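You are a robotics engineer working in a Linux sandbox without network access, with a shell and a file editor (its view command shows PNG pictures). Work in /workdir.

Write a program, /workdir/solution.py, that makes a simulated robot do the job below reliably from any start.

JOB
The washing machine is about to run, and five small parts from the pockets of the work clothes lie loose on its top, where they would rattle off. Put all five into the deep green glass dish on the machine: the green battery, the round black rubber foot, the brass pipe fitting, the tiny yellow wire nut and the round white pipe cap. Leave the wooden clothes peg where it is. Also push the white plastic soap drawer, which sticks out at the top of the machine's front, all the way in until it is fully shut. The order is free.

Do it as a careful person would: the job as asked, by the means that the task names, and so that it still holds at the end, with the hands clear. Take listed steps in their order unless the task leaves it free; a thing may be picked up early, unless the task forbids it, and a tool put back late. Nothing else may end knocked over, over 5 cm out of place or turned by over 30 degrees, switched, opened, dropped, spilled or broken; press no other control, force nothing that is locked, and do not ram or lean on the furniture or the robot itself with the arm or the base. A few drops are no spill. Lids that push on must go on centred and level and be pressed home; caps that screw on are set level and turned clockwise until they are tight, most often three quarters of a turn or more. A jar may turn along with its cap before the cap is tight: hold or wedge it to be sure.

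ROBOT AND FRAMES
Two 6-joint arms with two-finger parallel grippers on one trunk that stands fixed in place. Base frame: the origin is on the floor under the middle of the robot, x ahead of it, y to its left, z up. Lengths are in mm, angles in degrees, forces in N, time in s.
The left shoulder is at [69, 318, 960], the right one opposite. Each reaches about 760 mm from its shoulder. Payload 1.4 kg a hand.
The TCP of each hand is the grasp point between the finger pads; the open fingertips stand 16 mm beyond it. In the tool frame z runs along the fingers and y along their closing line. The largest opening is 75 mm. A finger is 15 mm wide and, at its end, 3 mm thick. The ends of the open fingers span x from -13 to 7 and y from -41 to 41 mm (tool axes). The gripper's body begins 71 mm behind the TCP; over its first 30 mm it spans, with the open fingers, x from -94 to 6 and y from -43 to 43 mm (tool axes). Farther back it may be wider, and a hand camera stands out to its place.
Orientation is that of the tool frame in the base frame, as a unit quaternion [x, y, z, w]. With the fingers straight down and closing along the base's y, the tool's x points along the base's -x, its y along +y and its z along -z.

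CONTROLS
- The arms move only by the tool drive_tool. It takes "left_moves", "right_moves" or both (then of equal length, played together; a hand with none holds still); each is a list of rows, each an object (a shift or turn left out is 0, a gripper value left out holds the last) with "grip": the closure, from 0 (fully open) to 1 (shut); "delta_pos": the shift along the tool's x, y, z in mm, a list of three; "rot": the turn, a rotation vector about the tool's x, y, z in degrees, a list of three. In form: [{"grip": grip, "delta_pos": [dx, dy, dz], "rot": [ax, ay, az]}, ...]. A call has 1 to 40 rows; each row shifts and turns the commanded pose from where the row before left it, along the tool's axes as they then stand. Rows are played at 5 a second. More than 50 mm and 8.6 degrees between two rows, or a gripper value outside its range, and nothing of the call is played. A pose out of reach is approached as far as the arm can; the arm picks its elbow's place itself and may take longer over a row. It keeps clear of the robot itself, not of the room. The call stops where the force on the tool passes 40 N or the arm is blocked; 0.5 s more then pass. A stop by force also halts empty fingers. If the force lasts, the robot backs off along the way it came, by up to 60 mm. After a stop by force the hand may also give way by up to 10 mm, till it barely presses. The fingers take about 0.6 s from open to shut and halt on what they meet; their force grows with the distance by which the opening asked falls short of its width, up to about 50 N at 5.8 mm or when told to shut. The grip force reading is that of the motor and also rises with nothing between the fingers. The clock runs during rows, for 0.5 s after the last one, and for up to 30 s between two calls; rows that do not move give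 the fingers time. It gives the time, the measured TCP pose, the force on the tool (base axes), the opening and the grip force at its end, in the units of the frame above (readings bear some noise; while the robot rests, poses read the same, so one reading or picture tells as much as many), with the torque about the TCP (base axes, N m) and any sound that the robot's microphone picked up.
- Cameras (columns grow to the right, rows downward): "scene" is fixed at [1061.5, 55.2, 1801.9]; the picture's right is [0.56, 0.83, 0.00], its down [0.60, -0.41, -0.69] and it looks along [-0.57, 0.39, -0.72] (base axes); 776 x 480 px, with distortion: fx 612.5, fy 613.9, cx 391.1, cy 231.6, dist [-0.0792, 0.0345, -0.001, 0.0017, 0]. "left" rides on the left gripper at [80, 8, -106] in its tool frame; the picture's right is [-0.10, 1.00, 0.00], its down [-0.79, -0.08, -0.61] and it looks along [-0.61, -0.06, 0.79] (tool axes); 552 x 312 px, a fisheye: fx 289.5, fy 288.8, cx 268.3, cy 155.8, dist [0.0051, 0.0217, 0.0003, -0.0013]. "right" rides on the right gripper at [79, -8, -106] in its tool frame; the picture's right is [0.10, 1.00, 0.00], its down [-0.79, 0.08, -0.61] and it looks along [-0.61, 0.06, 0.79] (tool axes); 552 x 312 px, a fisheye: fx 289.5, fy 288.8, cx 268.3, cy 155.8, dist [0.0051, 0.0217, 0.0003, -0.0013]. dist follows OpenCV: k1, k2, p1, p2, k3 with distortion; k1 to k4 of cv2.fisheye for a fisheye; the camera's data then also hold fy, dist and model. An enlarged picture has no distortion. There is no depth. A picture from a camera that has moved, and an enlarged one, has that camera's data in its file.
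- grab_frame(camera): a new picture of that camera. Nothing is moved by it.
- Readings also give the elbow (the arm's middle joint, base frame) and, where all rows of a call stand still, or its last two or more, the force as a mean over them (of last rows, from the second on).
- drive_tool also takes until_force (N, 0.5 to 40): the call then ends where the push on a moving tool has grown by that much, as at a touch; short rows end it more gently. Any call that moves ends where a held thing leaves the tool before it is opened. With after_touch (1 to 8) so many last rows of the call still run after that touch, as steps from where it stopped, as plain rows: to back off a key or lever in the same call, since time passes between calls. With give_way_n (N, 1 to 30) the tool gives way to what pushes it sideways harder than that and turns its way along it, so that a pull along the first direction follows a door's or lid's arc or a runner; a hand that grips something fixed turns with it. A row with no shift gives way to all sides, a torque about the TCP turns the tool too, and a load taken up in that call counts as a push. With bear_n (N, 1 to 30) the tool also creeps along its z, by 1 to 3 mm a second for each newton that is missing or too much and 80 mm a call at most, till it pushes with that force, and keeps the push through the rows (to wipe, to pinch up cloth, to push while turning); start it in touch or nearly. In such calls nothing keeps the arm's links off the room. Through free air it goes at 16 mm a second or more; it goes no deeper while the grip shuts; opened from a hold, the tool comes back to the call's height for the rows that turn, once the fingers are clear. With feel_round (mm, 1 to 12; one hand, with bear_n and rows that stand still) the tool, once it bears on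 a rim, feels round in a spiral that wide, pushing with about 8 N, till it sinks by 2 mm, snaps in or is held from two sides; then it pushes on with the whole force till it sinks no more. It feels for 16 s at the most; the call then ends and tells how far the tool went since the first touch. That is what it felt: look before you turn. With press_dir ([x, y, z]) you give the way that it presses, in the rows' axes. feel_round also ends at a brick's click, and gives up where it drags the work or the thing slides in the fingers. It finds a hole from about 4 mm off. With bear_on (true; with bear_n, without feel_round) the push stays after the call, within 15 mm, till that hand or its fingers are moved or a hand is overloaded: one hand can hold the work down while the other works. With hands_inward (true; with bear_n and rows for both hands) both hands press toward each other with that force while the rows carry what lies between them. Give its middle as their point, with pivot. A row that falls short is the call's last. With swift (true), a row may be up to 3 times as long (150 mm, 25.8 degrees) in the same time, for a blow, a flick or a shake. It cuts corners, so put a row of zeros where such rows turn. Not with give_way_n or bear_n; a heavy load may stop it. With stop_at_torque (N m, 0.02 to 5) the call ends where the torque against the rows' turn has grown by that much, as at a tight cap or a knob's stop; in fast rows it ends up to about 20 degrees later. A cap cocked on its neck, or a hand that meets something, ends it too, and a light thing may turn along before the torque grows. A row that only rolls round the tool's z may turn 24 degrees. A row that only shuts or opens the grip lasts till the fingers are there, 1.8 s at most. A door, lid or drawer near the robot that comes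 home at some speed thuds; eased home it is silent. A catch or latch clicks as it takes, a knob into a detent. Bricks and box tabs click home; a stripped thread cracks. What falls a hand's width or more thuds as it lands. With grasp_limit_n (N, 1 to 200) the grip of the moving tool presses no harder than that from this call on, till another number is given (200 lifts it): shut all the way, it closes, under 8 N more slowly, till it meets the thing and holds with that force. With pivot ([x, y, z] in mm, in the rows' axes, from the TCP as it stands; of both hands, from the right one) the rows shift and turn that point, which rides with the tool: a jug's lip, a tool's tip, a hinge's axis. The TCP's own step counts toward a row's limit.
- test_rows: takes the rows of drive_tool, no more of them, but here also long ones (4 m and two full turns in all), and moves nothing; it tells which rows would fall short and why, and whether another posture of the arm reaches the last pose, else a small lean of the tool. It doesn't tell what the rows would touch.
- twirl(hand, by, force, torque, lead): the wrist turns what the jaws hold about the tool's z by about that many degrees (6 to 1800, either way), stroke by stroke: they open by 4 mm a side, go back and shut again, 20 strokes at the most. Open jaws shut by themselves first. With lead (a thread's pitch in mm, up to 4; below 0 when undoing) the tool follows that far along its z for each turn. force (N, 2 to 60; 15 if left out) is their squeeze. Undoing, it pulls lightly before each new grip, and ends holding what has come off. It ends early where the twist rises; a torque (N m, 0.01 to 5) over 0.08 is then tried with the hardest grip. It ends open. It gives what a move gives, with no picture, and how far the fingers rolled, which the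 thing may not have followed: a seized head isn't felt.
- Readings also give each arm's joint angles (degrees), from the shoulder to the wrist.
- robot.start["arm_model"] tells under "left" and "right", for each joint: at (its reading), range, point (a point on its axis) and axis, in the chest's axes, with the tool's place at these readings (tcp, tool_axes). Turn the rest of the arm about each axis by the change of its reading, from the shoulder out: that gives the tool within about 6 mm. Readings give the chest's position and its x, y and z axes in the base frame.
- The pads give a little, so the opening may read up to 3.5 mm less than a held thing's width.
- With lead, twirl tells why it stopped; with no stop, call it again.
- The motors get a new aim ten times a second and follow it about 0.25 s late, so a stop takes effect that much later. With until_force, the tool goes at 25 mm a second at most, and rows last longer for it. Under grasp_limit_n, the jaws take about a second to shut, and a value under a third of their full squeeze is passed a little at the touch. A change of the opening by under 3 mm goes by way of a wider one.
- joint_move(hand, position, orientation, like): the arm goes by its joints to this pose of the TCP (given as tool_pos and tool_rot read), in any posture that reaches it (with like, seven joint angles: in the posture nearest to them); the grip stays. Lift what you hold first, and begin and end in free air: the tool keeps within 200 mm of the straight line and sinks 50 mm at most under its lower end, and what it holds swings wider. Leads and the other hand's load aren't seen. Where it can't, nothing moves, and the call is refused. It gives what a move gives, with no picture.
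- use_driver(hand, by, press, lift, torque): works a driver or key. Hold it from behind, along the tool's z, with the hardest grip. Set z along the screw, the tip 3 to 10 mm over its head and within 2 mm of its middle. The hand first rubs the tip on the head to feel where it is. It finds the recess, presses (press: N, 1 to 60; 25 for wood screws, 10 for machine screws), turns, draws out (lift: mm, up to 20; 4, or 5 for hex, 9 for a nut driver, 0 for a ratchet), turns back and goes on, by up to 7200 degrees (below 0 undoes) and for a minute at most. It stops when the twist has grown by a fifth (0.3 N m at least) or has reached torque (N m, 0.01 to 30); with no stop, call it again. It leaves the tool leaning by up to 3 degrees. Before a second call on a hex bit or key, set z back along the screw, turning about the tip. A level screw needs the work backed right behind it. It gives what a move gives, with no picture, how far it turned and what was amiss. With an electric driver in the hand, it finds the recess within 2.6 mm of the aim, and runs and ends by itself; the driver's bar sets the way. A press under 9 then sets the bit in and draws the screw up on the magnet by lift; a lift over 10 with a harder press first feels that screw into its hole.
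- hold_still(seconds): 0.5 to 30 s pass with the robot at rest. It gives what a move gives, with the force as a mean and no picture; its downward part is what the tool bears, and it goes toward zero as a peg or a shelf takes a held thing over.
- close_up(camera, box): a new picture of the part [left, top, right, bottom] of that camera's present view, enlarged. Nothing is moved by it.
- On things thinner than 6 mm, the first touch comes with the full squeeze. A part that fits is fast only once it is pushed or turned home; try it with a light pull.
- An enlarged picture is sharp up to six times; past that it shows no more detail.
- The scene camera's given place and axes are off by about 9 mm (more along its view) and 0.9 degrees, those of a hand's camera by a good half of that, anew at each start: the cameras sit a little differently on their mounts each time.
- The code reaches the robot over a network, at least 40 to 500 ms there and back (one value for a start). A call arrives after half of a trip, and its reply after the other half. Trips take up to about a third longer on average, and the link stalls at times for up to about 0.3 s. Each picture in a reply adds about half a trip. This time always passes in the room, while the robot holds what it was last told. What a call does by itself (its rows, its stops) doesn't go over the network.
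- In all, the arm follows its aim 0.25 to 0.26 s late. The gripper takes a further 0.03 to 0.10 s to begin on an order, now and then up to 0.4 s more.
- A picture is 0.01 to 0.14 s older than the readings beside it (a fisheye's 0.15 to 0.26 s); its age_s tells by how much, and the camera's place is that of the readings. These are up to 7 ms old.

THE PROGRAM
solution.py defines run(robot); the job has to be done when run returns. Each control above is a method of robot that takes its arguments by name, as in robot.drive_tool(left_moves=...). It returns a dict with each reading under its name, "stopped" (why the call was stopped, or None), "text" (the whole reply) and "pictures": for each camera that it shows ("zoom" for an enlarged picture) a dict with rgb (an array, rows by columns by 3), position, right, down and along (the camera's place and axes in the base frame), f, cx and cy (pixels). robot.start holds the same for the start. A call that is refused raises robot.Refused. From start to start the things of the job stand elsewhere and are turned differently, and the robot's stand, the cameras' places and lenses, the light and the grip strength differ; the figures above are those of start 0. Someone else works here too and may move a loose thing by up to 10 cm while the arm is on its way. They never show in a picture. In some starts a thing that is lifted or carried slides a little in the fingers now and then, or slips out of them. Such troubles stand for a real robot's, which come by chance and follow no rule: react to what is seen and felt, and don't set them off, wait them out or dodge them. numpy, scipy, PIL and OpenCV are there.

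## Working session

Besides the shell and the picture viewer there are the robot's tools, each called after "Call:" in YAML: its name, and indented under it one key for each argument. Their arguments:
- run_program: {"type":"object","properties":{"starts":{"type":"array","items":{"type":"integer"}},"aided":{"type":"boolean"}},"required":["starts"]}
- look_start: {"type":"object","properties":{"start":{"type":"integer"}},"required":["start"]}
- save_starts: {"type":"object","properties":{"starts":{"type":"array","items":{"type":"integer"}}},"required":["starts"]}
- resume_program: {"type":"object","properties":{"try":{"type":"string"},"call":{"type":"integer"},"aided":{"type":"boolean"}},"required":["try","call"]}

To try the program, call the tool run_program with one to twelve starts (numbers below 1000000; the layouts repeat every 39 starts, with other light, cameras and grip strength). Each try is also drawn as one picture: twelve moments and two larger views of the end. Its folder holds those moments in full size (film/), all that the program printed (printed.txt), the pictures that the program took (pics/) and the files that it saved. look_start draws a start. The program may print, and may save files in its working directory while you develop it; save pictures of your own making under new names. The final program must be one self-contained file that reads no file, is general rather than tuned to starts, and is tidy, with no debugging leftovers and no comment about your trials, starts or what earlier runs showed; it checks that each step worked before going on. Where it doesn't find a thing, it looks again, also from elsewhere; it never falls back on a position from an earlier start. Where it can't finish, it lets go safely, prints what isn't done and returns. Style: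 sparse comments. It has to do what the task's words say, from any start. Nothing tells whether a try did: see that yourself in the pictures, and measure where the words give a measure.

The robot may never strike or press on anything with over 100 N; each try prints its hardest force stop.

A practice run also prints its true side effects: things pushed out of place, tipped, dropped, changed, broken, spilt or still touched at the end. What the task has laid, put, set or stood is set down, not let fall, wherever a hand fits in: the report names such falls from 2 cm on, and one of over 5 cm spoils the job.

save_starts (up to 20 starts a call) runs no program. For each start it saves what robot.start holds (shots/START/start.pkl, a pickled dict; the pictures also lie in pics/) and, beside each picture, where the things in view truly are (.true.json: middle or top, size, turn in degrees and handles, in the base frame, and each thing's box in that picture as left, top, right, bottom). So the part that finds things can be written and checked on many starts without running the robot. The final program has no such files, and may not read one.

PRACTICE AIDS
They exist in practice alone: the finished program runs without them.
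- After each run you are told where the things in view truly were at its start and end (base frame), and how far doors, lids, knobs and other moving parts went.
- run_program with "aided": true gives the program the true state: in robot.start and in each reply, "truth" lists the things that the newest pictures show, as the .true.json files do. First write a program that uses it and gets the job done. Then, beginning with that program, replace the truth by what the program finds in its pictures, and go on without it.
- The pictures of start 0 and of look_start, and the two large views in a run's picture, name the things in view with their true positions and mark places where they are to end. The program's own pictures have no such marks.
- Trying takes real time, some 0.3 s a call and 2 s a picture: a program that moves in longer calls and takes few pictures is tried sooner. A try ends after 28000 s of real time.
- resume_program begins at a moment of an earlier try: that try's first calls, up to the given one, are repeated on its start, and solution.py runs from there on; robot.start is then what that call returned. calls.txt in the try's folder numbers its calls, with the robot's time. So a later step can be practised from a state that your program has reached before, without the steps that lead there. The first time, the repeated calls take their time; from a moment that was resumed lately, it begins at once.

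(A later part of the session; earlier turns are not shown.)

```bash
cd /workdir && sed -n 480,930p solution.py
```

```text
    def trace(self, view, name, points, tangents):
        """The pixels of outline points and the outward normals there."""
        uv, ahead = self.pixels(view, self.to_base(name, np.stack([points, points + 0.2 * tangents]), view))
        return uv, unit(ahead - uv)[:, ::-1] * [1, -1]

    def jacobian(self, view, name, points):
        keys = [(view.side, kind) for kind in ARM_ERRORS] if view.side else ["scene"]
        keys = [(view.side, "mount")] if name == "fingers" else keys + [name]
        uv = self.pixels(view, self.to_base(name, points, view))
        result = np.zeros(uv.shape + self.x.shape)
        for i in np.concatenate([self.at[k] for k in keys]):
            self.x[i] += 0.01
            result[..., i] = (self.pixels(view, self.to_base(name, points, view)) - uv) / 0.01
            self.x[i] -= 0.01
        return result

    def match(self, view, name, thing=None, mask=None):
        """The best score of an outline within its uncertainty and the shift to it; None if out of sight."""
        points, uv, normal, looks = self.contour(view, name, thing)
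        if len(uv) < 8 or view.inside(uv).mean() < 0.3 or self.camera(view)[0][2] < TOP + 20:
            return None
        mask = self.hidden(view, name) if mask is None else mask
        moves = self.jacobian(view, name, points.mean(0))
        spread = moves @ self.cov @ moves.T + np.eye(2)
        step = np.clip(0.1 * np.ptp(uv, axis=0).min(), 1.8, 5)
        half = np.minimum(3.5 * np.sqrt(np.diag(spread)), 90)
        pitch = max(1.0, step / 2.5, half.max() / 35)
        shifts = np.stack(np.meshgrid(*[np.arange(-(h // pitch), h // pitch + 1) * pitch for h in half]), -1)
        shifts = shifts.reshape(-1, 2)
        doubt = np.sum(shifts @ np.linalg.inv(spread) * shifts, -1)
        growth = np.arange(-3, 4) if view.side and name == "dish" else [0]
        shifts = np.vstack([shifts[doubt < 13, None] + 0.03 * g * (uv - uv.mean(0)) for g in growth])
        doubt, tried = np.concatenate([doubt[doubt < 13] + g**2 for g in growth]), uv + shifts
        shown = view.inside(tried) & (sample(mask, tried) == 0)
        colourless = 0.7 if view.side in self.oriented and not thing or name == "fingers" else 0.2
        evidence = np.where(shown, view.evidence(tried, normal, looks, step, colourless), 0.25)
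        scores, enough = evidence.mean(1), 0.8
        if name == "dish":
            # The dish is often half hidden; then both its upright and its level edges have to fit.
            scores = np.min([np.average(evidence, 1, np.where(shown, 1, 0.3) * n**2) for n in normal.T], 0)
            enough = 0.8 if scores.max() > 0.3 else 0.4
        best = np.argmax(scores - 0.004 * doubt)
        if scores[best] < SURE.get(name, 0.5) and shown[doubt.argmin()].mean() < enough:
            return None
        return scores[best], shifts[best]

    def absorb(self, view, name, shift=0, reach=4.0):
        """Fit the outline of a thing to the picture's edges and take that into the filter."""
        prior, mask, gain = self.x.copy(), self.hidden(view, name), None
        for width in (reach, max(reach / 2, 2.5), 2.0):
            points, uv, normal, looks = self.contour(view, name)
            if len(points) < 8:
                break
            found, good = view.snap(uv + shift, normal, looks, width)
            good &= view.inside(found) & (sample(mask, found) == 0)
            if good.sum() < 8:
                break
            points, normal, miss = points[good], normal[good], (found - uv)[good]
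            distance = norm(self.to_base(name, points, view) - self.camera(view)[0])
            rough = {"machine": 1.0, "peg": 1.2, "dish": 0.5}.get(name, 0.25)
            if name in self.things and self.things[name].lying and name != "battery":
                rough = 1.0
            sigma = np.hypot(0.45, rough * view.focus[0] / distance)
            slope = np.einsum("nk,nkj->nj", normal, self.jacobian(view, name, points))
            news = np.sum(miss * normal, -1) + slope @ (self.x - prior)
            rest = np.sum((found - uv - shift)[good] * normal, -1) / width
            for _ in range(5):
                noise = (sigma**2 + rest**2) * max(len(points) / 10, 2)
                gain = self.cov @ slope.T @ np.linalg.inv(slope @ self.cov @ slope.T + np.diag(noise))
                self.x = prior + gain @ news
                rest = news - slope @ (self.x - prior)
            shift = 0
        if gain is None:
            self.x = prior
            return False
        self.cov = self.cov - gain @ slope @ self.cov
        self.cov = (self.cov + self.cov.T) / 2
        if name == "battery":
            self.check_battery_ends(view, mask)
        return True

    def check_battery_ends(self, view, mask):
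        """The grey end is faint, so every picture votes on which side of the green sleeve it lies."""
        i, support = self.at["battery"], []
        poses = self.x[i], np.r_[self.to_base("battery", np.array([-14.5, 0, 0]))[:2], self.x[i][2] + 180]
        for pose in poses:
            self.x[i] = pose
            _, uv, normal, looks = self.contour(view, "battery")
            edge = np.max([view.edge(uv + k * normal, normal, 0.04) for k in (-1, 0, 1)], 0)
            edge = np.where(view.inside(uv) & (sample(mask, uv) == 0), edge, 0.25)[looks == "edge"]
            support.append(edge.sum() / max(len(edge), 1))
        self.battery_votes += support[0] - support[1]
        self.x[i] = poses[int(self.battery_votes < 0)]
        self.battery_votes = abs(self.battery_votes)

    def track(self, view):
        """Update from one picture; gives the things seen and those missing from their places."""
        seen, missing = [], []
        if view.side:
            self.reset((view.side, "slack"), 0, SLACK)
            result = view.gaps[view.side] > 35 and self.match(view, "fingers")
            if result and result[0] > 0.5:
                self.absorb(view, "fingers", result[1])
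        for name in SHAPES:
            # While an arm's errors are unknown, only the dish is distinct enough to go by.
            if name in self.things and (name == "dish" or view.side in self.oriented):
                self.loosen(name, [0.2, 0.2, 0.5 * self.things[name].long])
                result = self.match(view, name)
                if result and result[0] < SURE[name] and view.side and seen == ["dish"]:
                    # The edge of the glass is too vague to rule out another thing on its own.
                    self.loosen((view.side, "slack"), SLACK)
                    result = self.match(view, name)
                if result and result[0] < SURE[name]:
                    far = view.side and norm(self.place(name) - view.position) > 230
                    missing += [name] * (not far)
                elif result and self.absorb(view, name, result[1], 8.0 if view.side and name == "dish" else 4.0):
                    seen.append(name)
                    self.oriented.add(view.side)
        if seen and self.has_machine:
            self.absorb(view, "machine", reach=5.0)
        return seen, missing

    def seeds(self, view, name, mask):
        """Places on the top at which the thing may be."""
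        eye, axes = self.camera(view)
        if name == "cap":
            return self.cap_seeds(view, mask)
        like = (view.likeness(SHAPES[name][0][1]) > 0.4) & (mask == 0)
        _, _, stats, centres = cv2.connectedComponentsWithStats(like.astype(np.uint8))
        thing, seeds = Thing(name, name == "battery"), []
        for i in np.argsort(-stats[1:, cv2.CC_STAT_AREA])[:30] + 1:
            ray = axes @ view.ray(centres[i])
            place = eye + ray * (TOP + thing.height / 2 - eye[2]) / min(ray[2], -1e-3)
            area = stats[i, cv2.CC_STAT_AREA] * (norm(place - eye) / view.focus[0]) ** 2
            near = self.on_top(place) > -12 if self.has_machine else norm(place[:2]) < 1200
            if near and 0.12 < area / (2 * thing.half_length * thing.height) < 3.5:
                seeds.append(place)
        return seeds[:4]

    def cap_seeds(self, view, mask):
        thing, best = Thing("cap"), []
        cell = np.stack(np.meshgrid(*[np.arange(-45, 46, 1.5)] * 2, [0]), -1).reshape(-1, 1, 3)
        for x, y in product(np.arange(45, DEPTH, 90), np.arange(-270, 271, 90)):
            centre = self.to_base("machine", np.array([x, y, 0]))
            places = centre + cell[self.on_top(centre + cell[:, 0]) > 13]
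            places = places[view.inside(self.pixels(view, places[:, 0]))]
            if len(places):
                self.x[self.at["cap"]] = centre[0], centre[1], 0
                points, _, normal, _ = self.contour(view, "cap", thing)
                uv = self.pixels(view, places + points[::2])
                scores = (view.edge(uv, normal[::2]) * view.inside(uv) * (sample(mask, uv) == 0)).mean(1)
                scores *= sample(view.likeness("pale"), uv.mean(1))
                i = np.argsort(-scores)[:60]
                scores = scores[i] * self.cap_shading(view, places[i], mask)
                best.append((scores.max(), places[i[scores.argmax()], 0]))
        return [place for score, place in sorted(best, key=lambda b: -b[0])[:4] if score > 0.1]

    def cap_shading(self, view, places, mask, shift=0):
        """From 0 to 1 as the wall of a cap there is darker than both its face and the top round it."""
        wall, shades = rings((14.8, 5)), []
        wall = wall[wall[:, :2] @ unit((self.camera(view)[0] - self.place("cap"))[:2]) > 5]
        for points, share in ((wall, 35), (rings((8, 22)), 50), (rings((36, 0)), 50)):
            uv = self.pixels(view, places + points) + shift
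            shade = np.where(view.inside(uv) & (sample(mask, uv) == 0), sample(view.value, uv), 0.9)
            shades.append(np.log(np.percentile(shade, share, axis=-1) + 0.02))
        return ramp(np.minimum(*shades[1:]) - shades[0], 0.15, 0.35) * ramp(shades[1] - shades[2], -0.5, -0.3)

    def find(self, views, name, doubt=0.05):
        """Search whole pictures for a thing whose place isn't known."""
        self.things.pop(name, None)
        self.battery_votes *= name != "battery"
        tries = [found for view in views if view.side in self.oriented for found in self.candidates(view, name)]
        if not tries or max(t[0] for t in tries) < SURE[name] + doubt:
            return False
        _, view, shift, self.things[name], pose = max(tries, key=lambda t: t[0])
        self.reset(name, pose, [40, 40, 15 * self.things[name].long])
        if not self.absorb(view, name, shift, 5.0):
            del self.things[name]
        return name in self.things

    def candidates(self, view, name):
        for place in self.seeds(view, name, self.robot_mask(view)):
            grazing = unit(self.camera(view)[0] - place)[2] < 0.25
            if grazing or any(self.distance(other, place) < 4 for other in self.things):
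                continue
            self.x[self.at[name]] = place[0], place[1], 0
            mask = self.hidden(view, name)
            for lying in {"battery": [True], "dish": [False], "peg": [False]}.get(name, [False, True]):
                thing, unusual = Thing(name, lying), lying and name != "battery"
                for yaw in range(0, 360, 15) if thing.long else [0]:
                    pose = [place[0], place[1], yaw]
                    self.reset(name, pose, [10 if name == "dish" else 5] * 2 + [10 * thing.long])
                    result = self.match_alone(view, name, thing, mask)
                    if result:
                        score, shift = result
                        score *= self.cap_shading(view, self.place(name), mask, shift[0]) if name == "cap" else 1
                        yield score - 0.1 * unusual, view, shift, thing, pose

    def match_alone(self, view, name, thing, mask):
        """Match with the camera taken as known, as befits a place read from that same picture."""
        whole, i = self.cov, self.at[name]
        self.cov = np.zeros_like(whole)
        self.cov[i, i] = whole[i, i]
        result = self.match(view, name, thing, mask)
        self.cov = whole
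        return result

    def distance(self, name, points, hollow=False):
        """Signed distance of points from a thing."""
        thing, local = self.things[name], self.to_local(name, points)
        radial, z = norm(local[..., :2]), local[..., 2]
        if name == "dish":
            inner = np.interp(z, [0, DISH_HEIGHT], [DISH_FOOT, DISH_RIM]) - DISH_WALL if hollow else -DISH_RIM
            return outside(np.stack([np.maximum(radial - DISH_RIM, inner - radial), z - DISH_HEIGHT], -1))
        if thing.long:
            return box_distance(local, np.array([thing.points.min(0), thing.points.max(0)]))
        return outside(np.stack([radial - thing.radius, z - thing.height], -1))

    def find_machine(self, view):
        """Search for the plain rectangle of the top round the dish; its front is the side toward the robot."""
        dish, pitch = self.place("dish"), 4
        steps = np.arange(-620, 621, pitch)
        cells = np.stack(np.meshgrid(steps, steps, [0], indexing="ij"), -1)[:, :, 0]
        # What is coloured may stand before the top, as the shelf above it does.
        free = ((self.hidden(view, "machine") == 0) & (view.saturation < 0.28)).astype(np.float32)
        uv = self.pixels(view, dish + cells * 1.45)
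        plan = np.dstack([np.log(sample(view.value, uv) + 0.05), sample(free, uv) * view.inside(uv)])
        deep, wide, best = round(DEPTH / pitch), round(WIDTH / pitch), (0, None)
        for yaw in bearing(dish) + np.arange(-70, 70.1, 1.0):
            at = ((cells @ turn(2, yaw).T)[..., 1::-1] / 1.45 + 620) / pitch
            shade, shown = cv2.split(sample(plan.astype(np.float32), at))
            shown = cv2.erode((shown > 0.99).astype(np.uint8), np.ones((5, 5)))
            slopes = np.gradient(shade)
            rough = ramp(np.hypot(*slopes), 0.03, 0.1) * shown
            rough = cv2.boxFilter(rough, -1, (wide - 10, deep - 10), anchor=(0, 0), normalize=False)
            score = -0.1 * rough[5:5 - deep, 5:5 - wide]
            for axis, sign in product((0, 1), (1, -1)):
                edge = ramp(sign * slopes[axis] - 2 * np.abs(slopes[1 - axis]), 0.003, 0.03) * shown
                edge = cv2.dilate(edge.astype(np.float32), np.ones((3, 1) if axis == 0 else (1, 3)))
                total = np.cumsum(edge, 1 - axis)
                if axis == 0:
                    score += (total[:, wide:] - total[:, :-wide])[slice(-deep) if sign > 0 else slice(deep, None)]
                else:
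                    score += (total[deep:] - total[:-deep])[:, slice(-wide) if sign > 0 else slice(wide, None)]
            origins = cells[:-deep, :-wide] + [0, WIDTH / 2, 0]
            score *= (origins[..., 0] < -30) & (origins[..., 0] > 30 - DEPTH) & (np.abs(origins[..., 1]) < 270)
            robot = -dish @ turn(2, yaw) - origins
            score *= DEPTH / 2 - robot[..., 0] > np.abs(robot[..., 1])
            i = np.unravel_index(score.argmax(), score.shape)
            if score[i] > best[0]:
                best = score[i], [*(dish + turn(2, yaw) @ origins[i])[:2], yaw]
        if best[0] > self.machine_score:
            self.has_machine, self.machine_score = True, best[0]
            self.reset("machine", best[1], [20, 20, 3])
            self.absorb(view, "machine", reach=6.0)

    def measure_drawer(self, view):
        """How far the drawer sticks out; None where its front isn't seen."""
        eye, mask = self.to_local("machine", self.camera(view)[0]), self.robot_mask(view)
        outs, scores = np.arange(0, DRAWER_TRAVEL, 1.5), []
        for out in outs:
            points, tangents, _ = outline([(corners(box) - [out, 0, 0], "edge") for box in (PANEL, HANDLE)], eye, 120)
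            uv, normal = self.trace(view, "machine", points, tangents)
            shade = np.log(sample(view.value, uv + np.arange(-7, 8)[:, None, None] * normal) + 0.05)
            step = ramp(np.abs(shade[:4].mean(0) - shade[-4:].mean(0)), 0.03, 0.15)
            step *= ramp(np.abs(shade[3:-6] - shade[6:-3]).max(0), 0.03, 0.12)
            in_front = points[:, 0] + (eye[0] - points[:, 0]) * points[:, 2] / (points[:, 2] - eye[2]) < 0
            shown = in_front & (points[:, 0] < -2) & view.inside(uv) & (sample(mask, uv) == 0)
            scores.append(np.where(shown, step - 0.5, 0).mean())
        return outs[np.argmax(scores)] if max(scores) > 0.12 else None

    def clearance(self, points, skip=()):
        """The least distance of each set of points from all that is known to be there."""
        tray = np.array([[-self.drawer, PANEL[0, 1], -TOP], PANEL[1]])
        boxes = [*KEEP_OUT, tray, HANDLE - [self.drawer, 0, 0]] + [BODY] * ("machine" not in skip)
        local = self.to_local("machine", points)
        gaps = [box_distance(local, box) for box in boxes if self.has_machine]
        gaps += [box_distance(points, box) - 10 for box in TRUNK]
        gaps += [self.distance(name, points) for name in self.things if name not in skip]
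        return np.min(gaps, (0, -1))


def outside(excess):
    return norm(np.maximum(excess, 0)) + np.minimum(excess.max(-1), 0)


def box_distance(points, box):
    return outside(np.maximum(box[0] - points, points - box[1]))


def arm_solids(side, q):
    """Convex bodies that cover an arm with some room to spare."""
    points, axes = chain(side, q)
    ball = 58 * unit(np.array([p for p in product((-1, 0, 1), repeat=3) if any(p)], float))
    joints = points[:5] + [points[-1] + axes @ [-44, 0, -100]]
    solids = [np.vstack([a + ball, b + ball]) for a, b in zip(joints, joints[1:])]
    hand = np.vstack([corners([[-110, -85, -110], [22, 85, -45]]), corners([[-20, -55, 30], [22, 55, 30]])])
    stalk = corners([[-20, -35, -150], [115, 35, -95]])
    motor = corners([[-165, -55, -225], [-40, 55, -110]])
    return solids + [points[-1] + solid @ axes.T for solid in (hand, stalk, motor)]


Plan = namedtuple("Plan", "cost place axes gap")
FINGERTIP = np.array([1.0, 0.0, 16.0])


def strain(world, side, place, axes):
    """From 0 to 1 as a pose nears the ends of the joints' ranges, and infinite beyond."""
    q = inverse(side, place - world.offset(side), axes)
    room = (np.minimum(q - JOINT_RANGE[0], JOINT_RANGE[1] - q) - [4, 4, 1, 5, 6, 6]).min(-1)
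    return np.where(room < 0, np.inf, ramp(room, 10, 0))


def cheapest(cost, count):
    order = np.argsort(cost)[:count]
    return order[np.isfinite(cost[order])]


def best_plan(cost, place, axes, gap):
    for i in cheapest(cost, 1):
        return Plan(cost[i], place[i], axes[i], np.broadcast_to(gap, cost.shape)[i])
    return None


def tightness(room, least, ample):
    return np.where(room < least, np.inf, ramp(room, ample, least) ** 2)


def plan_grasp(world, side, name):
    thing, (centre, frame) = world.things[name], world.frame(name)
    ways = [(frame[:, 1], 2 * thing.radius, 40, 0)] + [(frame[:, 0], 2 * thing.half_length, 22, 3)] * thing.long
    plans = []
    for (across, width, slant, extra), spare in product(ways, (22, 12)):
        heading, tilt, lean, depth = grid(bearing(centre - SHOULDERS[side]) + np.arange(-112, 113, 8.0),
                                          np.r_[-10:40:8.0, 42:80:2.0], np.arange(-30, 31, 7.5), [6, 11, 15])
        axes, hand = attitude(heading, tilt, lean), hand_points(side, min(width + spare, 75))
        place = centre + 3 * axes[:, :, 0] * (depth[:, None] < 10) - axes[:, :, 2] * depth[:, None]
        tips, camera = posed(hand[hand[:, 2] > 15], place, axes), posed(hand[hand[:, 0] > 30], place, axes)
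        camera = np.where(world.on_top(camera) > -8, camera[..., 2], np.inf)
        place[:, 2] += TOP + np.maximum((1 if thing.lying else 4) - tips[..., 2].min(1), 5 - camera.min(1))
        upper_tip = place[:, 2] - TOP + axes[:, 2] @ [5, 0, 16] + np.abs(axes[:, 2, 1]) * width / 2
        bite = (thing.radius if thing.lying else thing.height - 4) - upper_tip
        askew = np.degrees(np.arccos(np.minimum(np.abs(turn(2, heading)[:, :, 1] @ across), 1))) * thing.long
        cost = (extra + (22 - spare) / 8 + ((depth - 6) / 4.7) ** 4 + ((tilt - 20) / 30) ** 2 + np.abs(lean) / 7
                + np.abs(heading - heading.mean()) / 120 + 4 * tightness(slant - askew, 0, slant)
                + 6 * tightness(bite, 0, 5 if thing.lying else 13)
                + 2 * strain(world, side, place, axes) + np.minimum(strain(world, side, place + 50 * UP, axes), 2))
        i = cheapest(cost, 500)
        if len(i):
            room = world.clearance(posed(hand, place[i], axes[i]), skip=("machine", name))
            plans.append(best_plan(cost[i] + 8 * tightness(room, 2, 16), place[i], axes[i], min(width + spare, 75)))
        if plans and plans[-1] and plans[-1].cost < 2:
            break
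    return min(filter(None, plans), key=lambda plan: plan.cost, default=None)


def plan_release(world, side, load, gap, taken):
    """The pose in which the load hangs lowest in the dish, beside the spots taken and clear of the glass."""
    dish = world.place("dish")
    outward = bearing(dish - SHOULDERS[side])
    heading, tilt, x, y = grid([-24.0, 0, 24], np.arange(16, 91, 4.0), np.arange(-40, 21, 4.0), [-18, -9, 0, 9, 18])
    axes, spots = attitude(outward + heading, tilt), np.stack([x, y, 0 * x], -1) @ turn(2, outward).T
    place = dish + spots - axes @ load.mean(0)
    place[:, 2] = TOP + DISH_HEIGHT + 45
    inside = DISH_RIM - DISH_WALL - norm((posed(load, place, axes) - dish)[..., :2]).max(1)
    cost = np.abs(heading) / 12 + tilt / 20 + 60 * tightness(inside, 2, 18)
    cost[np.isinf(strain(world, side, place - 30 * UP, axes))] = np.inf
    body, floor = np.vstack([hand_points(side, gap), load]), TOP + DISH_WALL + (38 if taken else 3)
    sinking, fits = cheapest(cost, 900), np.zeros(len(cost), bool)
    while len(sinking):
        points = posed(body, place[sinking] - 3 * UP, axes[sinking])
        free = world.distance("dish", points, hollow=True).min(1) > 9
        sinking = sinking[free & (points[:, -len(load):, 2].min(1) > floor)]
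        place[sinking, 2] -= 3
        fits[sinking] = True
    cost += (place + axes @ load.mean(0))[:, 2] - TOP + 12 * strain(world, side, place, axes)
    cost += sum(12 * ramp(norm((spots - spot)[:, :2]), 16, 7) for spot in taken)
    i = cheapest(np.where(fits, cost, np.inf), 150)
    for _ in range(10 * bool(len(i))):
        low = i[world.clearance(posed(body, place[i], axes[i]), skip=("dish",)) < 9]
        place[low, 2] += 4
        cost[low] += 4
    return best_plan(cost[i], place[i], axes[i], gap)


def plan_push(world, side):
    """The pose in which shut fingers touch the front of the drawer when that is home."""
    yaw, out = bearing(world.frame("machine")[1][:, 0]), world.drawer
    heading, tilt, lean, y = grid(np.arange(-90, 91, 10.0), np.arange(20, 71, 10.0), np.arange(-40, 41, 10.0),
                                  PANEL[:, 1].mean() + np.array([-78, -40, 0, 40, 78]))
    axes, inward = attitude(yaw + heading, tilt, lean), turn(2, yaw)[:, 0]
    place = world.to_base("machine", np.stack([0 * y, y, 0 * y - 55], -1)) - axes @ FINGERTIP
    cost = (6 * tightness(axes[:, :, 2] @ inward, 0.2, 0.8) + np.abs(tilt - 45) / 40 + np.abs(lean) / 40
            + np.abs(heading) / 100 + np.abs(y - y.mean()) / 50)
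    start = place - (out + 22) * inward
    cost += sum(strain(world, side, p, axes) for p in (place + 20 * inward, start, start + 130 * UP))
    i, hand = cheapest(cost, 500), hand_points(side, 0)
    for opening, touch in ((0, place[i]), (out, start[i])):
        world.drawer = opening
        cost[i] += 4 * tightness(world.clearance(posed(hand[hand[:, 2] < -20], touch, axes[i])), 8, 20)
    return best_plan(cost[i], place[i], axes[i], 0)


def plan_set_down(world, side, other, grasp, load):
    """A pose that puts the load, as it stood, on a free spot near to the other arm."""
    x, y, swing = grid(np.arange(40, 250, 15.0), np.arange(-255, 256, 15.0), np.arange(-60, 61, 15.0))
    spots, axes = world.to_base("machine", np.stack([x, y, 0 * x], -1)), turn(2, swing) @ grasp.axes
    place = spots - axes @ load.mean(0)
    place[:, 2] = grasp.place[2]
    cost = (norm(spots - SHOULDERS[other]) / 15 + 2 * strain(world, side, place, axes)
            + strain(world, side, place + 50 * UP, axes))
    i = cheapest(cost, 900)
    if not len(i):
        return None
    for points, least, ample in ((hand_points(side, grasp.gap), 4, 20), (load, 15, 50)):
        cost[i] += 8 * tightness(world.clearance(posed(points, place[i], axes[i]), skip=("machine",)), least, ample)
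    cost[i] += tightness(world.clearance(posed(hand_points(side, grasp.gap), place[i], axes[i])), -3, 0)
    return best_plan(cost[i], place[i], axes[i], grasp.gap)


def plan_view(world, side, target):
    """A high pose from which the hand's camera sees a place on the top ahead of the fingers."""
    heading = bearing(target - SHOULDERS[side])
    reach, height, tilt = grid(np.arange(220, 600, 20.0), [130, 160, 190], np.arange(10, 41, 5.0))
    place, axes = SHOULDERS[side] + reach[:, None] * turn(2, heading)[:, 0], attitude(heading, tilt)
    place[:, 2] = TOP + height
    sight = np.einsum("nij,ni->nj", axes, target - place) - [80, 0, -106]
    off_axis = np.degrees(np.arctan2(-sight[:, 0], sight[:, 2]))
    cost = np.abs(off_axis - 22) / 4 + norm(sight) / 100 + strain(world, side, place, axes)
    return best_plan(cost, place, axes, 75)


def plan_rest(world, side, view, avoid=None):
    """The joint angles of a folded arm that hides as little of the machine as may be."""
    sign, options = np.sign(SHOULDERS[side][1]), []
    spots = np.stack(grid(np.arange(-120, 400, 25), np.arange(-300, 301, 25), [0]), -1)
    uv = world.pixels(view, world.to_base("machine", spots))
    for swing in range(-20, 101, 20):
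        q, mask = np.array([sign * swing, -35, 112, 73, 0, 0]), np.zeros(view.value.shape, np.uint8)
        for solid in arm_solids(side, q):
            world.paint(mask, view, solid, 1)
        if avoid is None or abs(q[0] - avoid) > 50:
            options.append((sample(mask, uv).mean() * world.has_machine + abs(swing - 40) * 2e-4, q))
    return min(options, key=lambda option: option[0])[1]


def plan_route(world, side, start, goal, body):
    """Joint angles toward a goal, raised at the shoulder over all that is in the way or may be put there."""
    def room(q):
        points = posed(body, *world.tool(side, q))
```

```bash
cd /workdir && sed -n 930,1347p solution.py; cat dev/sum.sh; cat dev/show.py
```

```text
        points = posed(body, *world.tool(side, q))
        near_dish = norm((points - world.place("dish"))[:, :2]) < DISH_RIM + 110
        return min(world.clearance(points) - 28, points[near_dish, 2].min(initial=np.inf) - TOP - DISH_HEIGHT - 18)

    route = np.linspace(start, goal, int(np.abs(goal - start).max() / 2.5) + 2)
    lifts, each = np.zeros(len(route)), np.arange(len(route))
    for i, q in enumerate(route):
        while lifts[i] < 40 and room(q - [0, lifts[i], 0, 0, 0, 0]) < 0:
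            lifts[i] += 1
    route[:, 1] -= np.max(lifts - 2 * np.maximum(np.abs(each - each[:, None]) - 1, 0), 1)
    return route


class Arm:
    def __init__(self, job, side):
        self.job, self.world, self.side = job, job.world, side
        self.aim = self.read()
        self.bias = np.zeros(3)
        self.part = self.load = self.grasp = None
        self.oriented = self.resting = False

    def read(self):
        reading = self.job.reading
        return (np.array(reading[self.side + "_tool_pos"], float),
                Rotation.from_quat(reading[self.side + "_tool_rot"]).as_matrix())

    def joints(self):
        return inverse(self.side, *self.read())

    def pose(self):
        return self.world.tool(self.side, self.joints())

    def gap(self):
        return self.job.reading[self.side + "_grip_width"]

    def force(self):
        return np.array(self.job.reading[self.side + "_force"])

    def body(self, gap=0):
        hand = hand_points(self.side, max(gap, self.gap()))
        return np.vstack([hand, self.load]) if self.part else hand

    def drive(self, rows):
        self.resting = False
        for i in range(0, len(rows), 40):
            moves = {self.side + "_moves": rows[i:i + 40]}
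            reply = self.job.reading = self.job.robot.drive_tool(grasp_limit_n=20, **moves)
            astray = i + 40 >= len(rows) and norm(self.read()[0] - self.aim[0]) > 60
            if reply["stopped"] or astray or "out of reach" in reply["text"]:
                self.aim, self.bias = self.read(), np.zeros(3)
                raise Trouble(f"the {self.side} arm stopped short: {reply['stopped'] or 'it could not follow'}")
        if self.part and self.gap() < 4:
            raise Trouble(f"the {NAMES[self.part]} left the fingers")

    def follow(self, route, pace):
        rows = []
        for q in route:
            (place, axes), (goal, goal_axes) = self.aim, forward(self.side, np.clip(q, *JOINT_RANGE))
            swing = Rotation.from_matrix(axes.T @ goal_axes).as_rotvec(degrees=True)
            count = int(max(norm(goal - place) / pace, norm(swing) / 7)) + 1
            for i in range(count):
                shift = (goal - place) / count @ axes @ twist(swing * i / count)
                rows.append({"delta_pos": shift.tolist(), "rot": (swing / count).tolist()})
            self.aim = goal, goal_axes
        self.drive(rows + [{}])

    def grip(self, gap):
        self.drive([{"grip": float(np.clip(1 - gap / 75, 0, 1))}, {}, {}])

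    def line(self, place, axes, pace=12):
        self.follow([self.world.reading_for(self.side, place + self.bias, axes)], pace)

    def settle(self, place, axes, across=2.5, height=3.0, rounds=7):
        """Go straight to a pose and work off what the soft joints leave of the way."""
        for _ in range(rounds):
            self.line(place, axes, 8)
            miss = place - self.pose()[0]
            if norm(miss[:2]) < across and abs(miss[2]) < height:
                break
            self.bias = np.clip(self.bias + 0.5 * miss, [-8, -8, -14], [8, 8, 20])
        return miss

    def above(self, place, axes, least, room, gap=0):
        """The nearest place straight above at which the hand has that much room."""
        body, place = self.body(gap), place + least * UP
        while place[2] < TOP + 220 and self.world.clearance(posed(body, place, axes)) < room:
            place = place + 5 * UP
        return place

    def rise(self, least=0):
        place, axes = self.pose()
        goal = self.above(place, axes, max(least, TOP + 75 - place[2]), 22)
        if goal[2] > place[2] + 4:
            self.bias[2] = max(self.bias[2], 0)
            self.line(goal + 8 * UP, axes)

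    def travel(self, goal, gap=None):
        self.rise()
        self.bias = np.zeros(3)
        if gap is not None and abs(gap - self.gap()) > 3:
            self.grip(gap)
        self.follow(plan_route(self.world, self.side, inverse(self.side, *self.aim), goal, self.body()), 30)

    def joints_over(self, plan, least):
        return self.world.reading_for(self.side, self.above(plan.place, plan.axes, least, 18, plan.gap), plan.axes)

    def hover(self, plan, least):
        for arm in self.job.arms.values():
            if arm is not self:
                arm.rest()
        self.travel(self.joints_over(plan, least), None if self.part else plan.gap)

    def rest(self, elsewhere=False):
        if elsewhere or not self.resting:
            self.travel(plan_rest(self.world, self.side, self.job.scene, self.joints()[0] if elsewhere else None))
            self.resting = True


class Job:
    def __init__(self, robot):
        self.robot, self.reading, self.world = robot, robot.start, World()
        self.arms = {side: Arm(self, side) for side in SHOULDERS}
        self.scene = self.view(robot.start["pictures"]["scene"])
        self.done, self.taken, self.tries = set(), [], Counter()
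        self.lost_at, self.faint, self.stale = {}, set(), True

    def view(self, picture, side=None):
        return View(picture, side, {s: arm.joints() for s, arm in self.arms.items()},
                    {s: arm.gap() for s, arm in self.arms.items()})

    def look(self, side=None):
        camera = side or "scene"
        return self.view(self.robot.grab_frame(camera=camera)["pictures"][camera], side)

    def zoom(self, points):
        uv = self.world.pixels(self.scene, points)
        low = np.clip(uv.min(0) - 8, 0, self.scene.size - 41)
        high = np.clip(uv.max(0) + 8, low + 40, self.scene.size - 1)
        reply = self.robot.close_up(camera="scene", box=[int(v) for v in (*low, *high)])
        return self.view(reply["pictures"]["zoom"])

    def overview(self):
        bodies = [self.world.to_base(name, thing.points) for name, thing in self.world.things.items()]
        return self.zoom(np.vstack([self.world.place("dish"), *bodies]))

    def unknown(self):
        held = [arm.part for arm in self.arms.values()]
        return [name for name in SHAPES if name not in (*self.world.things, *self.done, *held)]

    def search(self, views, target=None):
        """Follow the known things in these pictures and seek the others; tells whether any has moved."""
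        world, seen, missing = self.world, set(), set()
        for view in views:
            found, gone = world.track(view)
            seen.update(found)
            missing.update(name for name in gone if not (view.side and name in self.faint))
        unproven = {target} & set(world.things) - self.faint
        lost = (missing | unproven) - seen | missing & {"dish"}
        for name in lost:
            self.lost_at[name] = world.place(name)
            del world.things[name]
        new = {name for name in self.unknown() if world.find(views, name)}
        unmoved = {name for name in new if norm(world.place(name) - self.lost_at.pop(name, 0)) < 5}
        self.faint |= unmoved
        return bool((new | lost) - (unmoved & lost))

    def find_machine(self, view):
        if self.world.find([view], "dish"):
            self.world.find_machine(view)

    def survey(self):
        """Find all that lies on the top, from other viewpoints too if something is wanting."""
        world = self.world
        for elsewhere in (False, True):
            for arm in self.arms.values():
                if arm.part:
                    arm.hover(arm.grasp, 50)
                else:
                    arm.rest(elsewhere)
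            if world.drawer == DRAWER_TRAVEL:
                self.find_machine(self.look())
            if not world.has_machine:
                continue
            boxes = [[[x, y, 0], [x + 320, y + 345, 40]] for x in (-20, 240) for y in (-320, -25)]
            views = [self.zoom(world.to_base("machine", corners(box))) for box in boxes]
            self.search(views + [self.look()] * ("dish" in self.unknown()))
            for name in self.done & set(PARTS):
                if world.find(views, name, doubt=0.15):
                    print(f"the {NAMES[name]} lies outside the dish")
                    self.done.remove(name)
            if not self.unknown():
                break
        if not world.has_machine:
            raise Trouble("the machine with the dish is not to be seen")
        for x, y in product((90, 260), (-190, 0, 190)):
            if self.unknown() and self.tries["sweep"] < 12:
                self.tries["sweep"] += 1
                spot = world.to_base("machine", np.array([x, y, 0]))
                self.inspect(self.nearest(spot), spot)
        self.stale = False

    def nearest(self, place):
        return min(self.arms.values(), key=lambda arm: (not arm.part, norm(place - SHOULDERS[arm.side])))

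    def inspect(self, arm, spot):
        self.orient(arm)
        arm.hover(plan_view(self.world, arm.side, spot), 0)
        view = self.look(arm.side)
        self.search([view])
        return view

    def orient(self, arm):
        """A first look at the dish from above shows how far the arm's readings are off."""
        world = self.world
        for share, height in ((0.7, 0), (0, 40), (0, 130)):
            if arm.side not in world.oriented and "dish" in world.things:
                dish, middle = world.place("dish"), np.mean([world.place(name) for name in world.things], 0)
                arm.hover(plan_view(world, arm.side, dish + share * (middle - dish) + height * UP), 0)
                self.search([self.overview()])
                self.search([self.look(arm.side)])
        if arm.side not in world.oriented:
            raise Trouble(f"the {arm.side} hand's camera does not see the dish")

    def confirm(self, arm, target=None, widely=True):
        """Sharpen the places from where the hand is; the target must be seen, and nothing may have moved."""
        views = [self.look(arm.side)]
        if widely:
            views.append(self.overview())
        if self.search(views, target):
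            raise Moved("things on the top are not where they were")

    def approach(self, arm, plan, least, target=None):
        """Come in high, and go lower only while everything is still in its place."""
        arm.hover(plan, least)
        self.confirm(arm)
        arm.follow([arm.joints_over(plan, least)], 15)
        self.confirm(arm, target)

    def find_drawer(self):
        front = self.world.to_base("machine", corners(DRAWER_WAY))
        for arm in self.arms.values():
            arm.rest()
        out = self.world.measure_drawer(self.zoom(front))
        if out is None:
            out = self.world.measure_drawer(self.inspect(self.nearest(front.mean(0)), front.mean(0)))
        if out is None:
            raise Trouble("the soap drawer is not to be seen")
        self.world.drawer = out

    def shut_drawer(self):
        world = self.world
        if world.drawer == DRAWER_TRAVEL:
            self.find_drawer()
        self.orient(self.nearest(world.place("dish")))
        plans = [(plan, arm) for arm in self.arms.values() if (plan := plan_push(world, arm.side))]
        if not plans:
            raise Trouble("the soap drawer is out of reach")
        plan, arm = min(plans, key=lambda p: p[0].cost + (p[1].side not in world.oriented))
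        inward, spot = world.frame("machine")[1][:, 0], world.to_local("machine", plan.place)
        run_up = (world.drawer + 22) * inward
        self.orient(arm)
        arm.hover(plan._replace(place=world.to_base("machine", spot) - run_up), 130)
        self.search([self.look(arm.side)])
        home = world.to_base("machine", spot)
        arm.settle(home - run_up + 130 * UP, plan.axes, 6, 15)
        arm.settle(home - run_up, plan.axes, 6, 6)
        arm.settle(home - 25 * inward, plan.axes, 6, 6)
        begin, push, clicked = arm.pose()[0], arm.force(), False
        for step in range(5, 66, 5):
            arm.line(home + (step - 25) * inward, plan.axes)
            clicked |= "click" in self.reading["text"]
            held_up = step - (arm.pose()[0] - begin) @ inward > 15 or (push - arm.force()) @ inward > 15
            if held_up:
                break
        short = (home - arm.pose()[0]) @ inward
        arm.line(home - 45 * inward, plan.axes)
        if held_up and short < (35 if clicked else 12):
            self.done.add("drawer")
            world.drawer = 0.0
        arm.rise(130)

    def choose(self):
        """The part that is easiest to take, with the arm for it."""
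        world, options = self.world, []
        for arm in self.arms.values():
            detour = 6 * ramp(norm(world.place("dish") - SHOULDERS[arm.side]), 740, 800)
            for name in PARTS:
                if name in world.things and self.tries[name] < 8 and (plan := plan_grasp(world, arm.side, name)):
                    options.append((plan.cost + detour + 2 * max(self.tries[name] - 1, 0), arm, name))
        return min(options, key=lambda option: option[0])[1:] if options else None

    def pick(self, arm, name):
        world = self.world
        if self.tries[name] % 3 == 0:
            world.forget(arm.side)
        self.orient(arm)
        plan = name in world.things and plan_grasp(world, arm.side, name)
        if not plan:
            raise Trouble(f"there is no way to grasp the {NAMES[name]}")
        offset = plan.place - world.place(name)
        self.approach(arm, plan, 45, name)
        arm.settle(world.place(name) + offset + 24 * UP, plan.axes, 3, 7)
        self.confirm(arm, widely=False)
        miss = arm.settle(world.place(name) + offset, plan.axes)
        if norm(miss) > 10:
            raise Trouble(f"the hand did not get down to the {NAMES[name]}")
        arm.grip(0)
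        if arm.gap() < 5:
            arm.grip(plan.gap)
            raise Trouble(f"the fingers missed the {NAMES[name]}")
        place, axes = arm.pose()
        load = (world.to_base(name, world.things.pop(name).points[::3]) - place) @ axes
        arm.part, arm.load, arm.grasp = name, load - [0, load[:, 1].mean(), 0], plan._replace(place=place, axes=axes)
        arm.rise(40)

    def deliver(self, arm):
        world, name = self.world, arm.part
        if "dish" not in world.things:
            raise Trouble("the dish is not to be seen")
        other = next(a for a in self.arms.values() if a is not arm)
        gap = min(arm.gap() + 11, 75)
        plan = plan_release(world, arm.side, arm.load, gap, self.taken)
        if norm(world.place("dish") - SHOULDERS[other.side]) < norm(world.place("dish") - SHOULDERS[arm.side]) - 20:
            if not plan or plan.axes[2, 2] > -0.15:
                spot = plan_set_down(world, arm.side, other.side, arm.grasp, arm.load)
                if spot:
                    return self.set_down(arm, spot)
        if not plan:
            raise Trouble("the dish is out of reach")
        offset = plan.place - world.place("dish")
        self.approach(arm, plan, 10, "dish")
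        goal = world.place("dish") + offset
        arm.settle(goal + 18 * UP, plan.axes, 3, 8)
        arm.settle(goal + 3 * UP, plan.axes, 4, 6, rounds=2)
        hanging = posed(arm.load, *arm.pose()).mean(0) - world.place("dish")
        if norm(hanging[:2]) > DISH_FOOT - DISH_WALL:
            raise Trouble("the hand did not get into the dish")
        arm.part = None
        arm.grip(gap)
        self.done.add(name)
        self.faint.clear()
        self.taken.append(hanging)
        arm.rise(20)

    def set_down(self, arm, plan):
        self.approach(arm, plan, 45)
        arm.settle(plan.place + 20 * UP, plan.axes, 5, 7)
        arm.settle(plan.place - UP, plan.axes, 5, 2.5)
        arm.part = None
        arm.grip(plan.gap)
        arm.rise(50)
        self.stale = True

    def step(self):
        """Do the next piece of the job; False once nothing more can be done."""
        if self.stale:
            self.survey()
        for arm in self.arms.values():
            if arm.part:
                self.tries["carry", arm.part] += 1
                if self.tries["carry", arm.part] > 10:
                    return False
                self.deliver(arm)
                return True
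        if "drawer" not in self.done and self.tries["drawer"] < 3:
            self.tries["drawer"] += 1
            self.shut_drawer()
            return True
        self.orient(self.nearest(self.world.place("dish")))
        choice = self.choose()
        if not choice:
            for name in PARTS:
                self.world.things.pop(name, None)
            self.survey()
            choice = self.choose()
        if choice:
            self.tries[choice[1]] += 1
            self.pick(*choice)
        return bool(choice)

    def recover(self, trouble):
        self.stale = bool(self.unknown()) or not isinstance(trouble, Moved)
        for arm in self.arms.values():
            if arm.part:
                self.reading = self.robot.hold_still(seconds=1.5)
            if arm.part and arm.gap() < 4:
                offset = arm.pose()[0] - self.world.place("dish")
                if norm(offset[:2]) < DISH_FOOT and offset[2] < DISH_HEIGHT + 20:
                    self.done.add(arm.part)
                arm.part, self.stale = None, True

    def finish(self):
        for arm in self.arms.values():
            if arm.part and (spot := plan_set_down(self.world, arm.side, arm.side, arm.grasp, arm.load)):
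                self.set_down(arm, spot)
        for arm in self.arms.values():
            arm.rest()

    def run(self):
        self.find_machine(self.scene)
        for _ in range(100):
            try:
                if not self.step():
                    break
            except Trouble as trouble:
                print(trouble)
                self.recover(trouble)


def run(robot):
    job = Job(robot)
    for stage in (job.run, job.finish):
        try:
            stage()
        except (Trouble, robot.Refused) as trouble:
            print(trouble)
    left = [NAMES[name] for name in (*PARTS, "drawer") if name not in job.done]
    print("Not done: " + ", ".join(left) if left else "All five parts are in the dish and the soap drawer is shut.")
#!/bin/bash
# summary of a batch: dev/sum.sh 012
for d in runs/$1_*; do echo "== $d"; grep -E '^PLAN|!!|GONE|LOST \{|heard|drawer|gap [0-9.]+$' $d/dbg.txt | sed -E "s/'//g; s/ q \[.*//; s/ slack.*//; s/^    mv.*heard/heard/; s/^PLAN //; s/ \[ ?[0-9. -]+ ([0-9]+)\.[0-9 ]*\]/ z\1/; s/ cost / /; s/ tilt / t/; s/ lean -?0 / /; s/  look ([0-9]+ [a-zA-Z]+) \[.*\] GONE/look \1 GONE/; s/release/rel/; s/np.float64//g;s/(\.[0-9][0-9])[0-9]+/\1/g" | tr '\n' ';' | tr -s ' '; echo; done
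import sys,cv2,glob
sys.path.insert(0,'dev'); from sheet import sheet
# show.py cols width start:n ...
def rd(a):
    s,n=a.split(':'); d=sorted(glob.glob('runs/*_start'+s))[-1] if '_' not in s else 'runs/'+s
    return cv2.imread('%s/v%03d.jpg'%(d,int(n)) if n.isdigit() else sorted(glob.glob(d+'/film/*'))[int(n[1:])])[...,::-1]
Z=[rd(a) for a in sys.argv[3:]]
Z=[cv2.copyMakeBorder(z,0,max(0,int(z.shape[1]*0.6)-z.shape[0]),0,max(0,int(z.shape[0]/0.6)-z.shape[1]),0) for z in Z]
sheet(Z,int(sys.argv[1]),w=int(sys.argv[2]))
```

Call:
run_program:
  starts: [314,354,394,437]

```text
start 314: the program ran to its end; ended at 261 s after 167 calls; force stops 0; side effects: none; picture: runs/032_start314/film.png
truly, at the start (base frame, mm): small battery middle [547.0, -212.0, 857.0], turned -11.0 degrees; glass dish middle [758.0, -406.0, 893.0], turned 10.0 degrees; chair foot middle [486.0, -252.0, 863.0], turned -37.0 degrees; brass nipple middle [676.0, -218.0, 868.0], turned 92.0 degrees; wire nut middle [716.0, -143.0, 861.0], turned 12.0 degrees; pipe cap middle [658.0, -69.0, 861.0], turned -88.0 degrees; washing machine soap drawer middle [589.0, -44.0, 770.0], slid to 100.0 (shut 0.0, open 200.0); washing machine power button middle [363.0, -293.0, 760.0], slid to -0.0 (shut 0.0, open 2.0); washing machine start button middle [289.0, -367.0, 760.0], slid to -0.0 (shut 0.0, open 2.0); washing machine program dial middle [467.0, -177.0, 776.0], turned to -0.0 degrees (shut 0.0, open 315.0); clothes peg middle [646.0, -505.0, 855.0], turned -45.0 degrees
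truly, at the end (base frame, mm): small battery middle [786.0, -404.0, 879.0], turned 24.0 degrees; glass dish middle [758.0, -406.0, 893.0], turned 10.0 degrees; chair foot middle [766.0, -408.0, 867.0], turned -51.0 degrees; brass nipple middle [733.0, -397.0, 863.0], turned 84.0 degrees; wire nut middle [756.0, -431.0, 860.0], turned 78.0 degrees; pipe cap middle [769.0, -381.0, 869.0], turned 171.0 degrees; washing machine soap drawer middle [659.0, -114.0, 770.0], slid to -0.0 (shut 0.0, open 200.0); washing machine start button middle [289.0, -367.0, 760.0], slid to -0.0 (shut 0.0, open 2.0); washing machine power button middle [363.0, -293.0, 760.0], slid to -0.0 (shut 0.0, open 2.0)
truly, parts that move: washing machine soap drawer slides from 0 (shut) to 200 (open) mm: 100 at the start, -0 to 100 on the way, -0 at the end; washing machine power button slides from 0 (shut) to 2 (open) mm: -0 at the start, -0 to -0 on the way, -0 at the end; washing machine start button slides from 0 (shut) to 2 (open) mm: -0 at the start, -0 to -0 on the way, -0 at the end; washing machine program dial turns from 0 (shut) to 315 (open) degrees: -0 at the start, -0 to -0 on the way, -0 at the end; washing machine door turns from 0 (shut) to 130 (open) degrees: 0 at the start, 0 to 0 on the way, 0 at the end
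All five parts are in the dish and the soap drawer is shut.

start 354: the program ran to its end; ended at 304 s after 165 calls; force stops 0; side effects: none; picture: runs/032_start354/film.png
truly, at the start (base frame, mm): small battery middle [648.0, -426.0, 857.0], turned 28.0 degrees; glass dish middle [643.0, -271.0, 893.0], turned -74.0 degrees; chair foot middle [602.0, -158.0, 863.0], turned -175.0 degrees; brass nipple middle [664.0, -164.0, 868.0], turned 172.0 degrees; wire nut middle [579.0, -53.0, 861.0], turned 153.0 degrees; pipe cap middle [722.0, -157.0, 861.0], turned -70.0 degrees; washing machine soap drawer middle [547.0, 36.0, 770.0], slid to 100.0 (shut 0.0, open 200.0); washing machine start button middle [564.0, -405.0, 760.0], slid to -0.0 (shut 0.0, open 2.0); washing machine power button middle [564.0, -300.0, 760.0], slid to -0.0 (shut 0.0, open 2.0)
truly, at the end (base frame, mm): small battery middle [658.0, -271.0, 861.0], turned 32.0 degrees; glass dish middle [643.0, -271.0, 893.0], turned -74.0 degrees; chair foot middle [666.0, -292.0, 867.0], turned -145.0 degrees; brass nipple middle [633.0, -259.0, 863.0], turned 103.0 degrees; wire nut middle [631.0, -241.0, 860.0], turned -105.0 degrees; pipe cap middle [624.0, -291.0, 869.0], turned -76.0 degrees; washing machine soap drawer middle [647.0, 36.0, 770.0], slid to -0.0 (shut 0.0, open 200.0)
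truly, parts that move: washing machine soap drawer slides from 0 (shut) to 200 (open) mm: 100 at the start, -0 to 100 on the way, -0 at the end; washing machine start button slides from 0 (shut) to 2 (open) mm: -0 at the start, -0 to -0 on the way, -0 at the end; washing machine power button slides from 0 (shut) to 2 (open) mm: -0 at the start, -0 to -0 on the way, -0 at the end; washing machine program dial turns from 0 (shut) to 315 (open) degrees: -0 at the start, -0 to -0 on the way, -0 at the end; washing machine door turns from 0 (shut) to 130 (open) degrees: 0 at the start, 0 to 0 on the way, 0 at the end; washing machine drum turns from 0 (shut) to 120 (open) degrees: 0 at the start, 0 to 0 on the way, 0 at the end
All five parts are in the dish and the soap drawer is shut.

start 394: the program ran to its end; ended at 256 s after 170 calls; force stops 0; side effects: none; picture: runs/032_start394/film.png
truly, at the start (base frame, mm): small battery middle [699.0, -345.0, 857.0], turned -5.0 degrees; glass dish middle [784.0, -114.0, 893.0], turned -55.0 degrees; chair foot middle [598.0, -341.0, 863.0], turned -80.0 degrees; brass nipple middle [681.0, -254.0, 868.0], turned 145.0 degrees; wire nut middle [674.0, 15.0, 861.0], turned -74.0 degrees; pipe cap middle [634.0, -74.0, 861.0], turned -128.0 degrees; washing machine soap drawer middle [547.0, 86.0, 770.0], slid to 100.0 (shut 0.0, open 200.0); washing machine start button middle [564.0, -355.0, 760.0], slid to -0.0 (shut 0.0, open 2.0); washing machine power button middle [564.0, -250.0, 760.0], slid to -0.0 (shut 0.0, open 2.0); washing machine program dial middle [556.0, -95.0, 776.0], turned to -0.0 degrees (shut 0.0, open 315.0); clothes peg middle [800.0, -324.0, 855.0], turned 0.0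 degrees
truly, at the end (base frame, mm): small battery middle [783.0, -85.0, 861.0], turned 7.0 degrees; glass dish middle [784.0, -114.0, 893.0], turned -54.0 degrees; chair foot middle [777.0, -110.0, 867.0], turned -59.0 degrees; brass nipple middle [779.0, -136.0, 863.0], turned 112.0 degrees; wire nut middle [754.0, -124.0, 865.0], turned -47.0 degrees; pipe cap middle [811.0, -103.0, 869.0], turned -151.0 degrees; washing machine soap drawer middle [647.0, 86.0, 770.0], slid to -0.0 (shut 0.0, open 200.0)
truly, parts that move: washing machine soap drawer slides from 0 (shut) to 200 (open) mm: 100 at the start, -0 to 100 on the way, -0 at the end; washing machine start button slides from 0 (shut) to 2 (open) mm: -0 at the start, -0 to -0 on the way, -0 at the end; washing machine power button slides from 0 (shut) to 2 (open) mm: -0 at the start, -0 to -0 on the way, -0 at the end; washing machine program dial turns from 0 (shut) to 315 (open) degrees: -0 at the start, -0 to -0 on the way, -0 at the end; washing machine door turns from 0 (shut) to 130 (open) degrees: 0 at the start, 0 to 0 on the way, 0 at the end
All five parts are in the dish and the soap drawer is shut.

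start 437: the program ran to its end; ended at 256 s after 161 calls; force stops 0; side effects: none; picture: runs/032_start437/film.png
truly, at the start (base frame, mm): small battery middle [498.0, -529.0, 857.0], turned 69.0 degrees; glass dish middle [764.0, -421.0, 893.0], turned 47.0 degrees; chair foot middle [450.0, -272.0, 863.0], turned -28.0 degrees; brass nipple middle [500.0, -186.0, 868.0], turned 127.0 degrees; wire nut middle [610.0, -284.0, 861.0], turned 29.0 degrees; pipe cap middle [704.0, -249.0, 861.0], turned 94.0 degrees; washing machine soap drawer middle [518.0, -114.0, 770.0], slid to 100.0 (shut 0.0, open 200.0); washing machine power button middle [293.0, -363.0, 760.0], slid to -0.0 (shut 0.0, open 2.0); clothes peg middle [576.0, -576.0, 855.0], turned -45.0 degrees; washing machine program dial middle [396.0, -248.0, 776.0], turned to -0.0 degrees (shut 0.0, open 315.0)
truly, at the end (base frame, mm): small battery middle [783.0, -411.0, 867.0], turned -73.0 degrees; glass dish middle [763.0, -421.0, 893.0], turned 47.0 degrees; chair foot middle [739.0, -437.0, 867.0], turned -38.0 degrees; brass nipple middle [760.0, -403.0, 863.0], turned -151.0 degrees; wire nut middle [796.0, -423.0, 860.0], turned 136.0 degrees; pipe cap middle [770.0, -444.0, 865.0], turned 16.0 degrees; washing machine soap drawer middle [589.0, -185.0, 770.0], slid to -0.0 (shut 0.0, open 200.0); washing machine start button middle [218.0, -437.0, 760.0], slid to -0.0 (shut 0.0, open 2.0); washing machine power button middle [293.0, -363.0, 760.0], slid to -0.0 (shut 0.0, open 2.0); washing machine program dial middle [396.0, -248.0, 776.0], turned to -0.0 degrees (shut 0.0, open 315.0)
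truly, parts that move: washing machine soap drawer slides from 0 (shut) to 200 (open) mm: 100 at the start, -0 to 100 on the way, -0 at the end; washing machine power button slides from 0 (shut) to 2 (open) mm: -0 at the start, -0 to -0 on the way, -0 at the end; washing machine program dial turns from 0 (shut) to 315 (open) degrees: -0 at the start, -0 to -0 on the way, -0 at the end; washing machine start button slides from 0 (shut) to 2 (open) mm: -0 at the start, -0 to -0 on the way, -0 at the end; washing machine door turns from 0 (shut) to 130 (open) degrees: 0 at the start, 0 to 0 on the way, 0 at the end; washing machine drum turns from 0 (shut) to 120 (open) degrees: 0 at the start, 0 to 0 on the way, 0 at the end
All five parts are in the dish and the soap drawer is shut.
```

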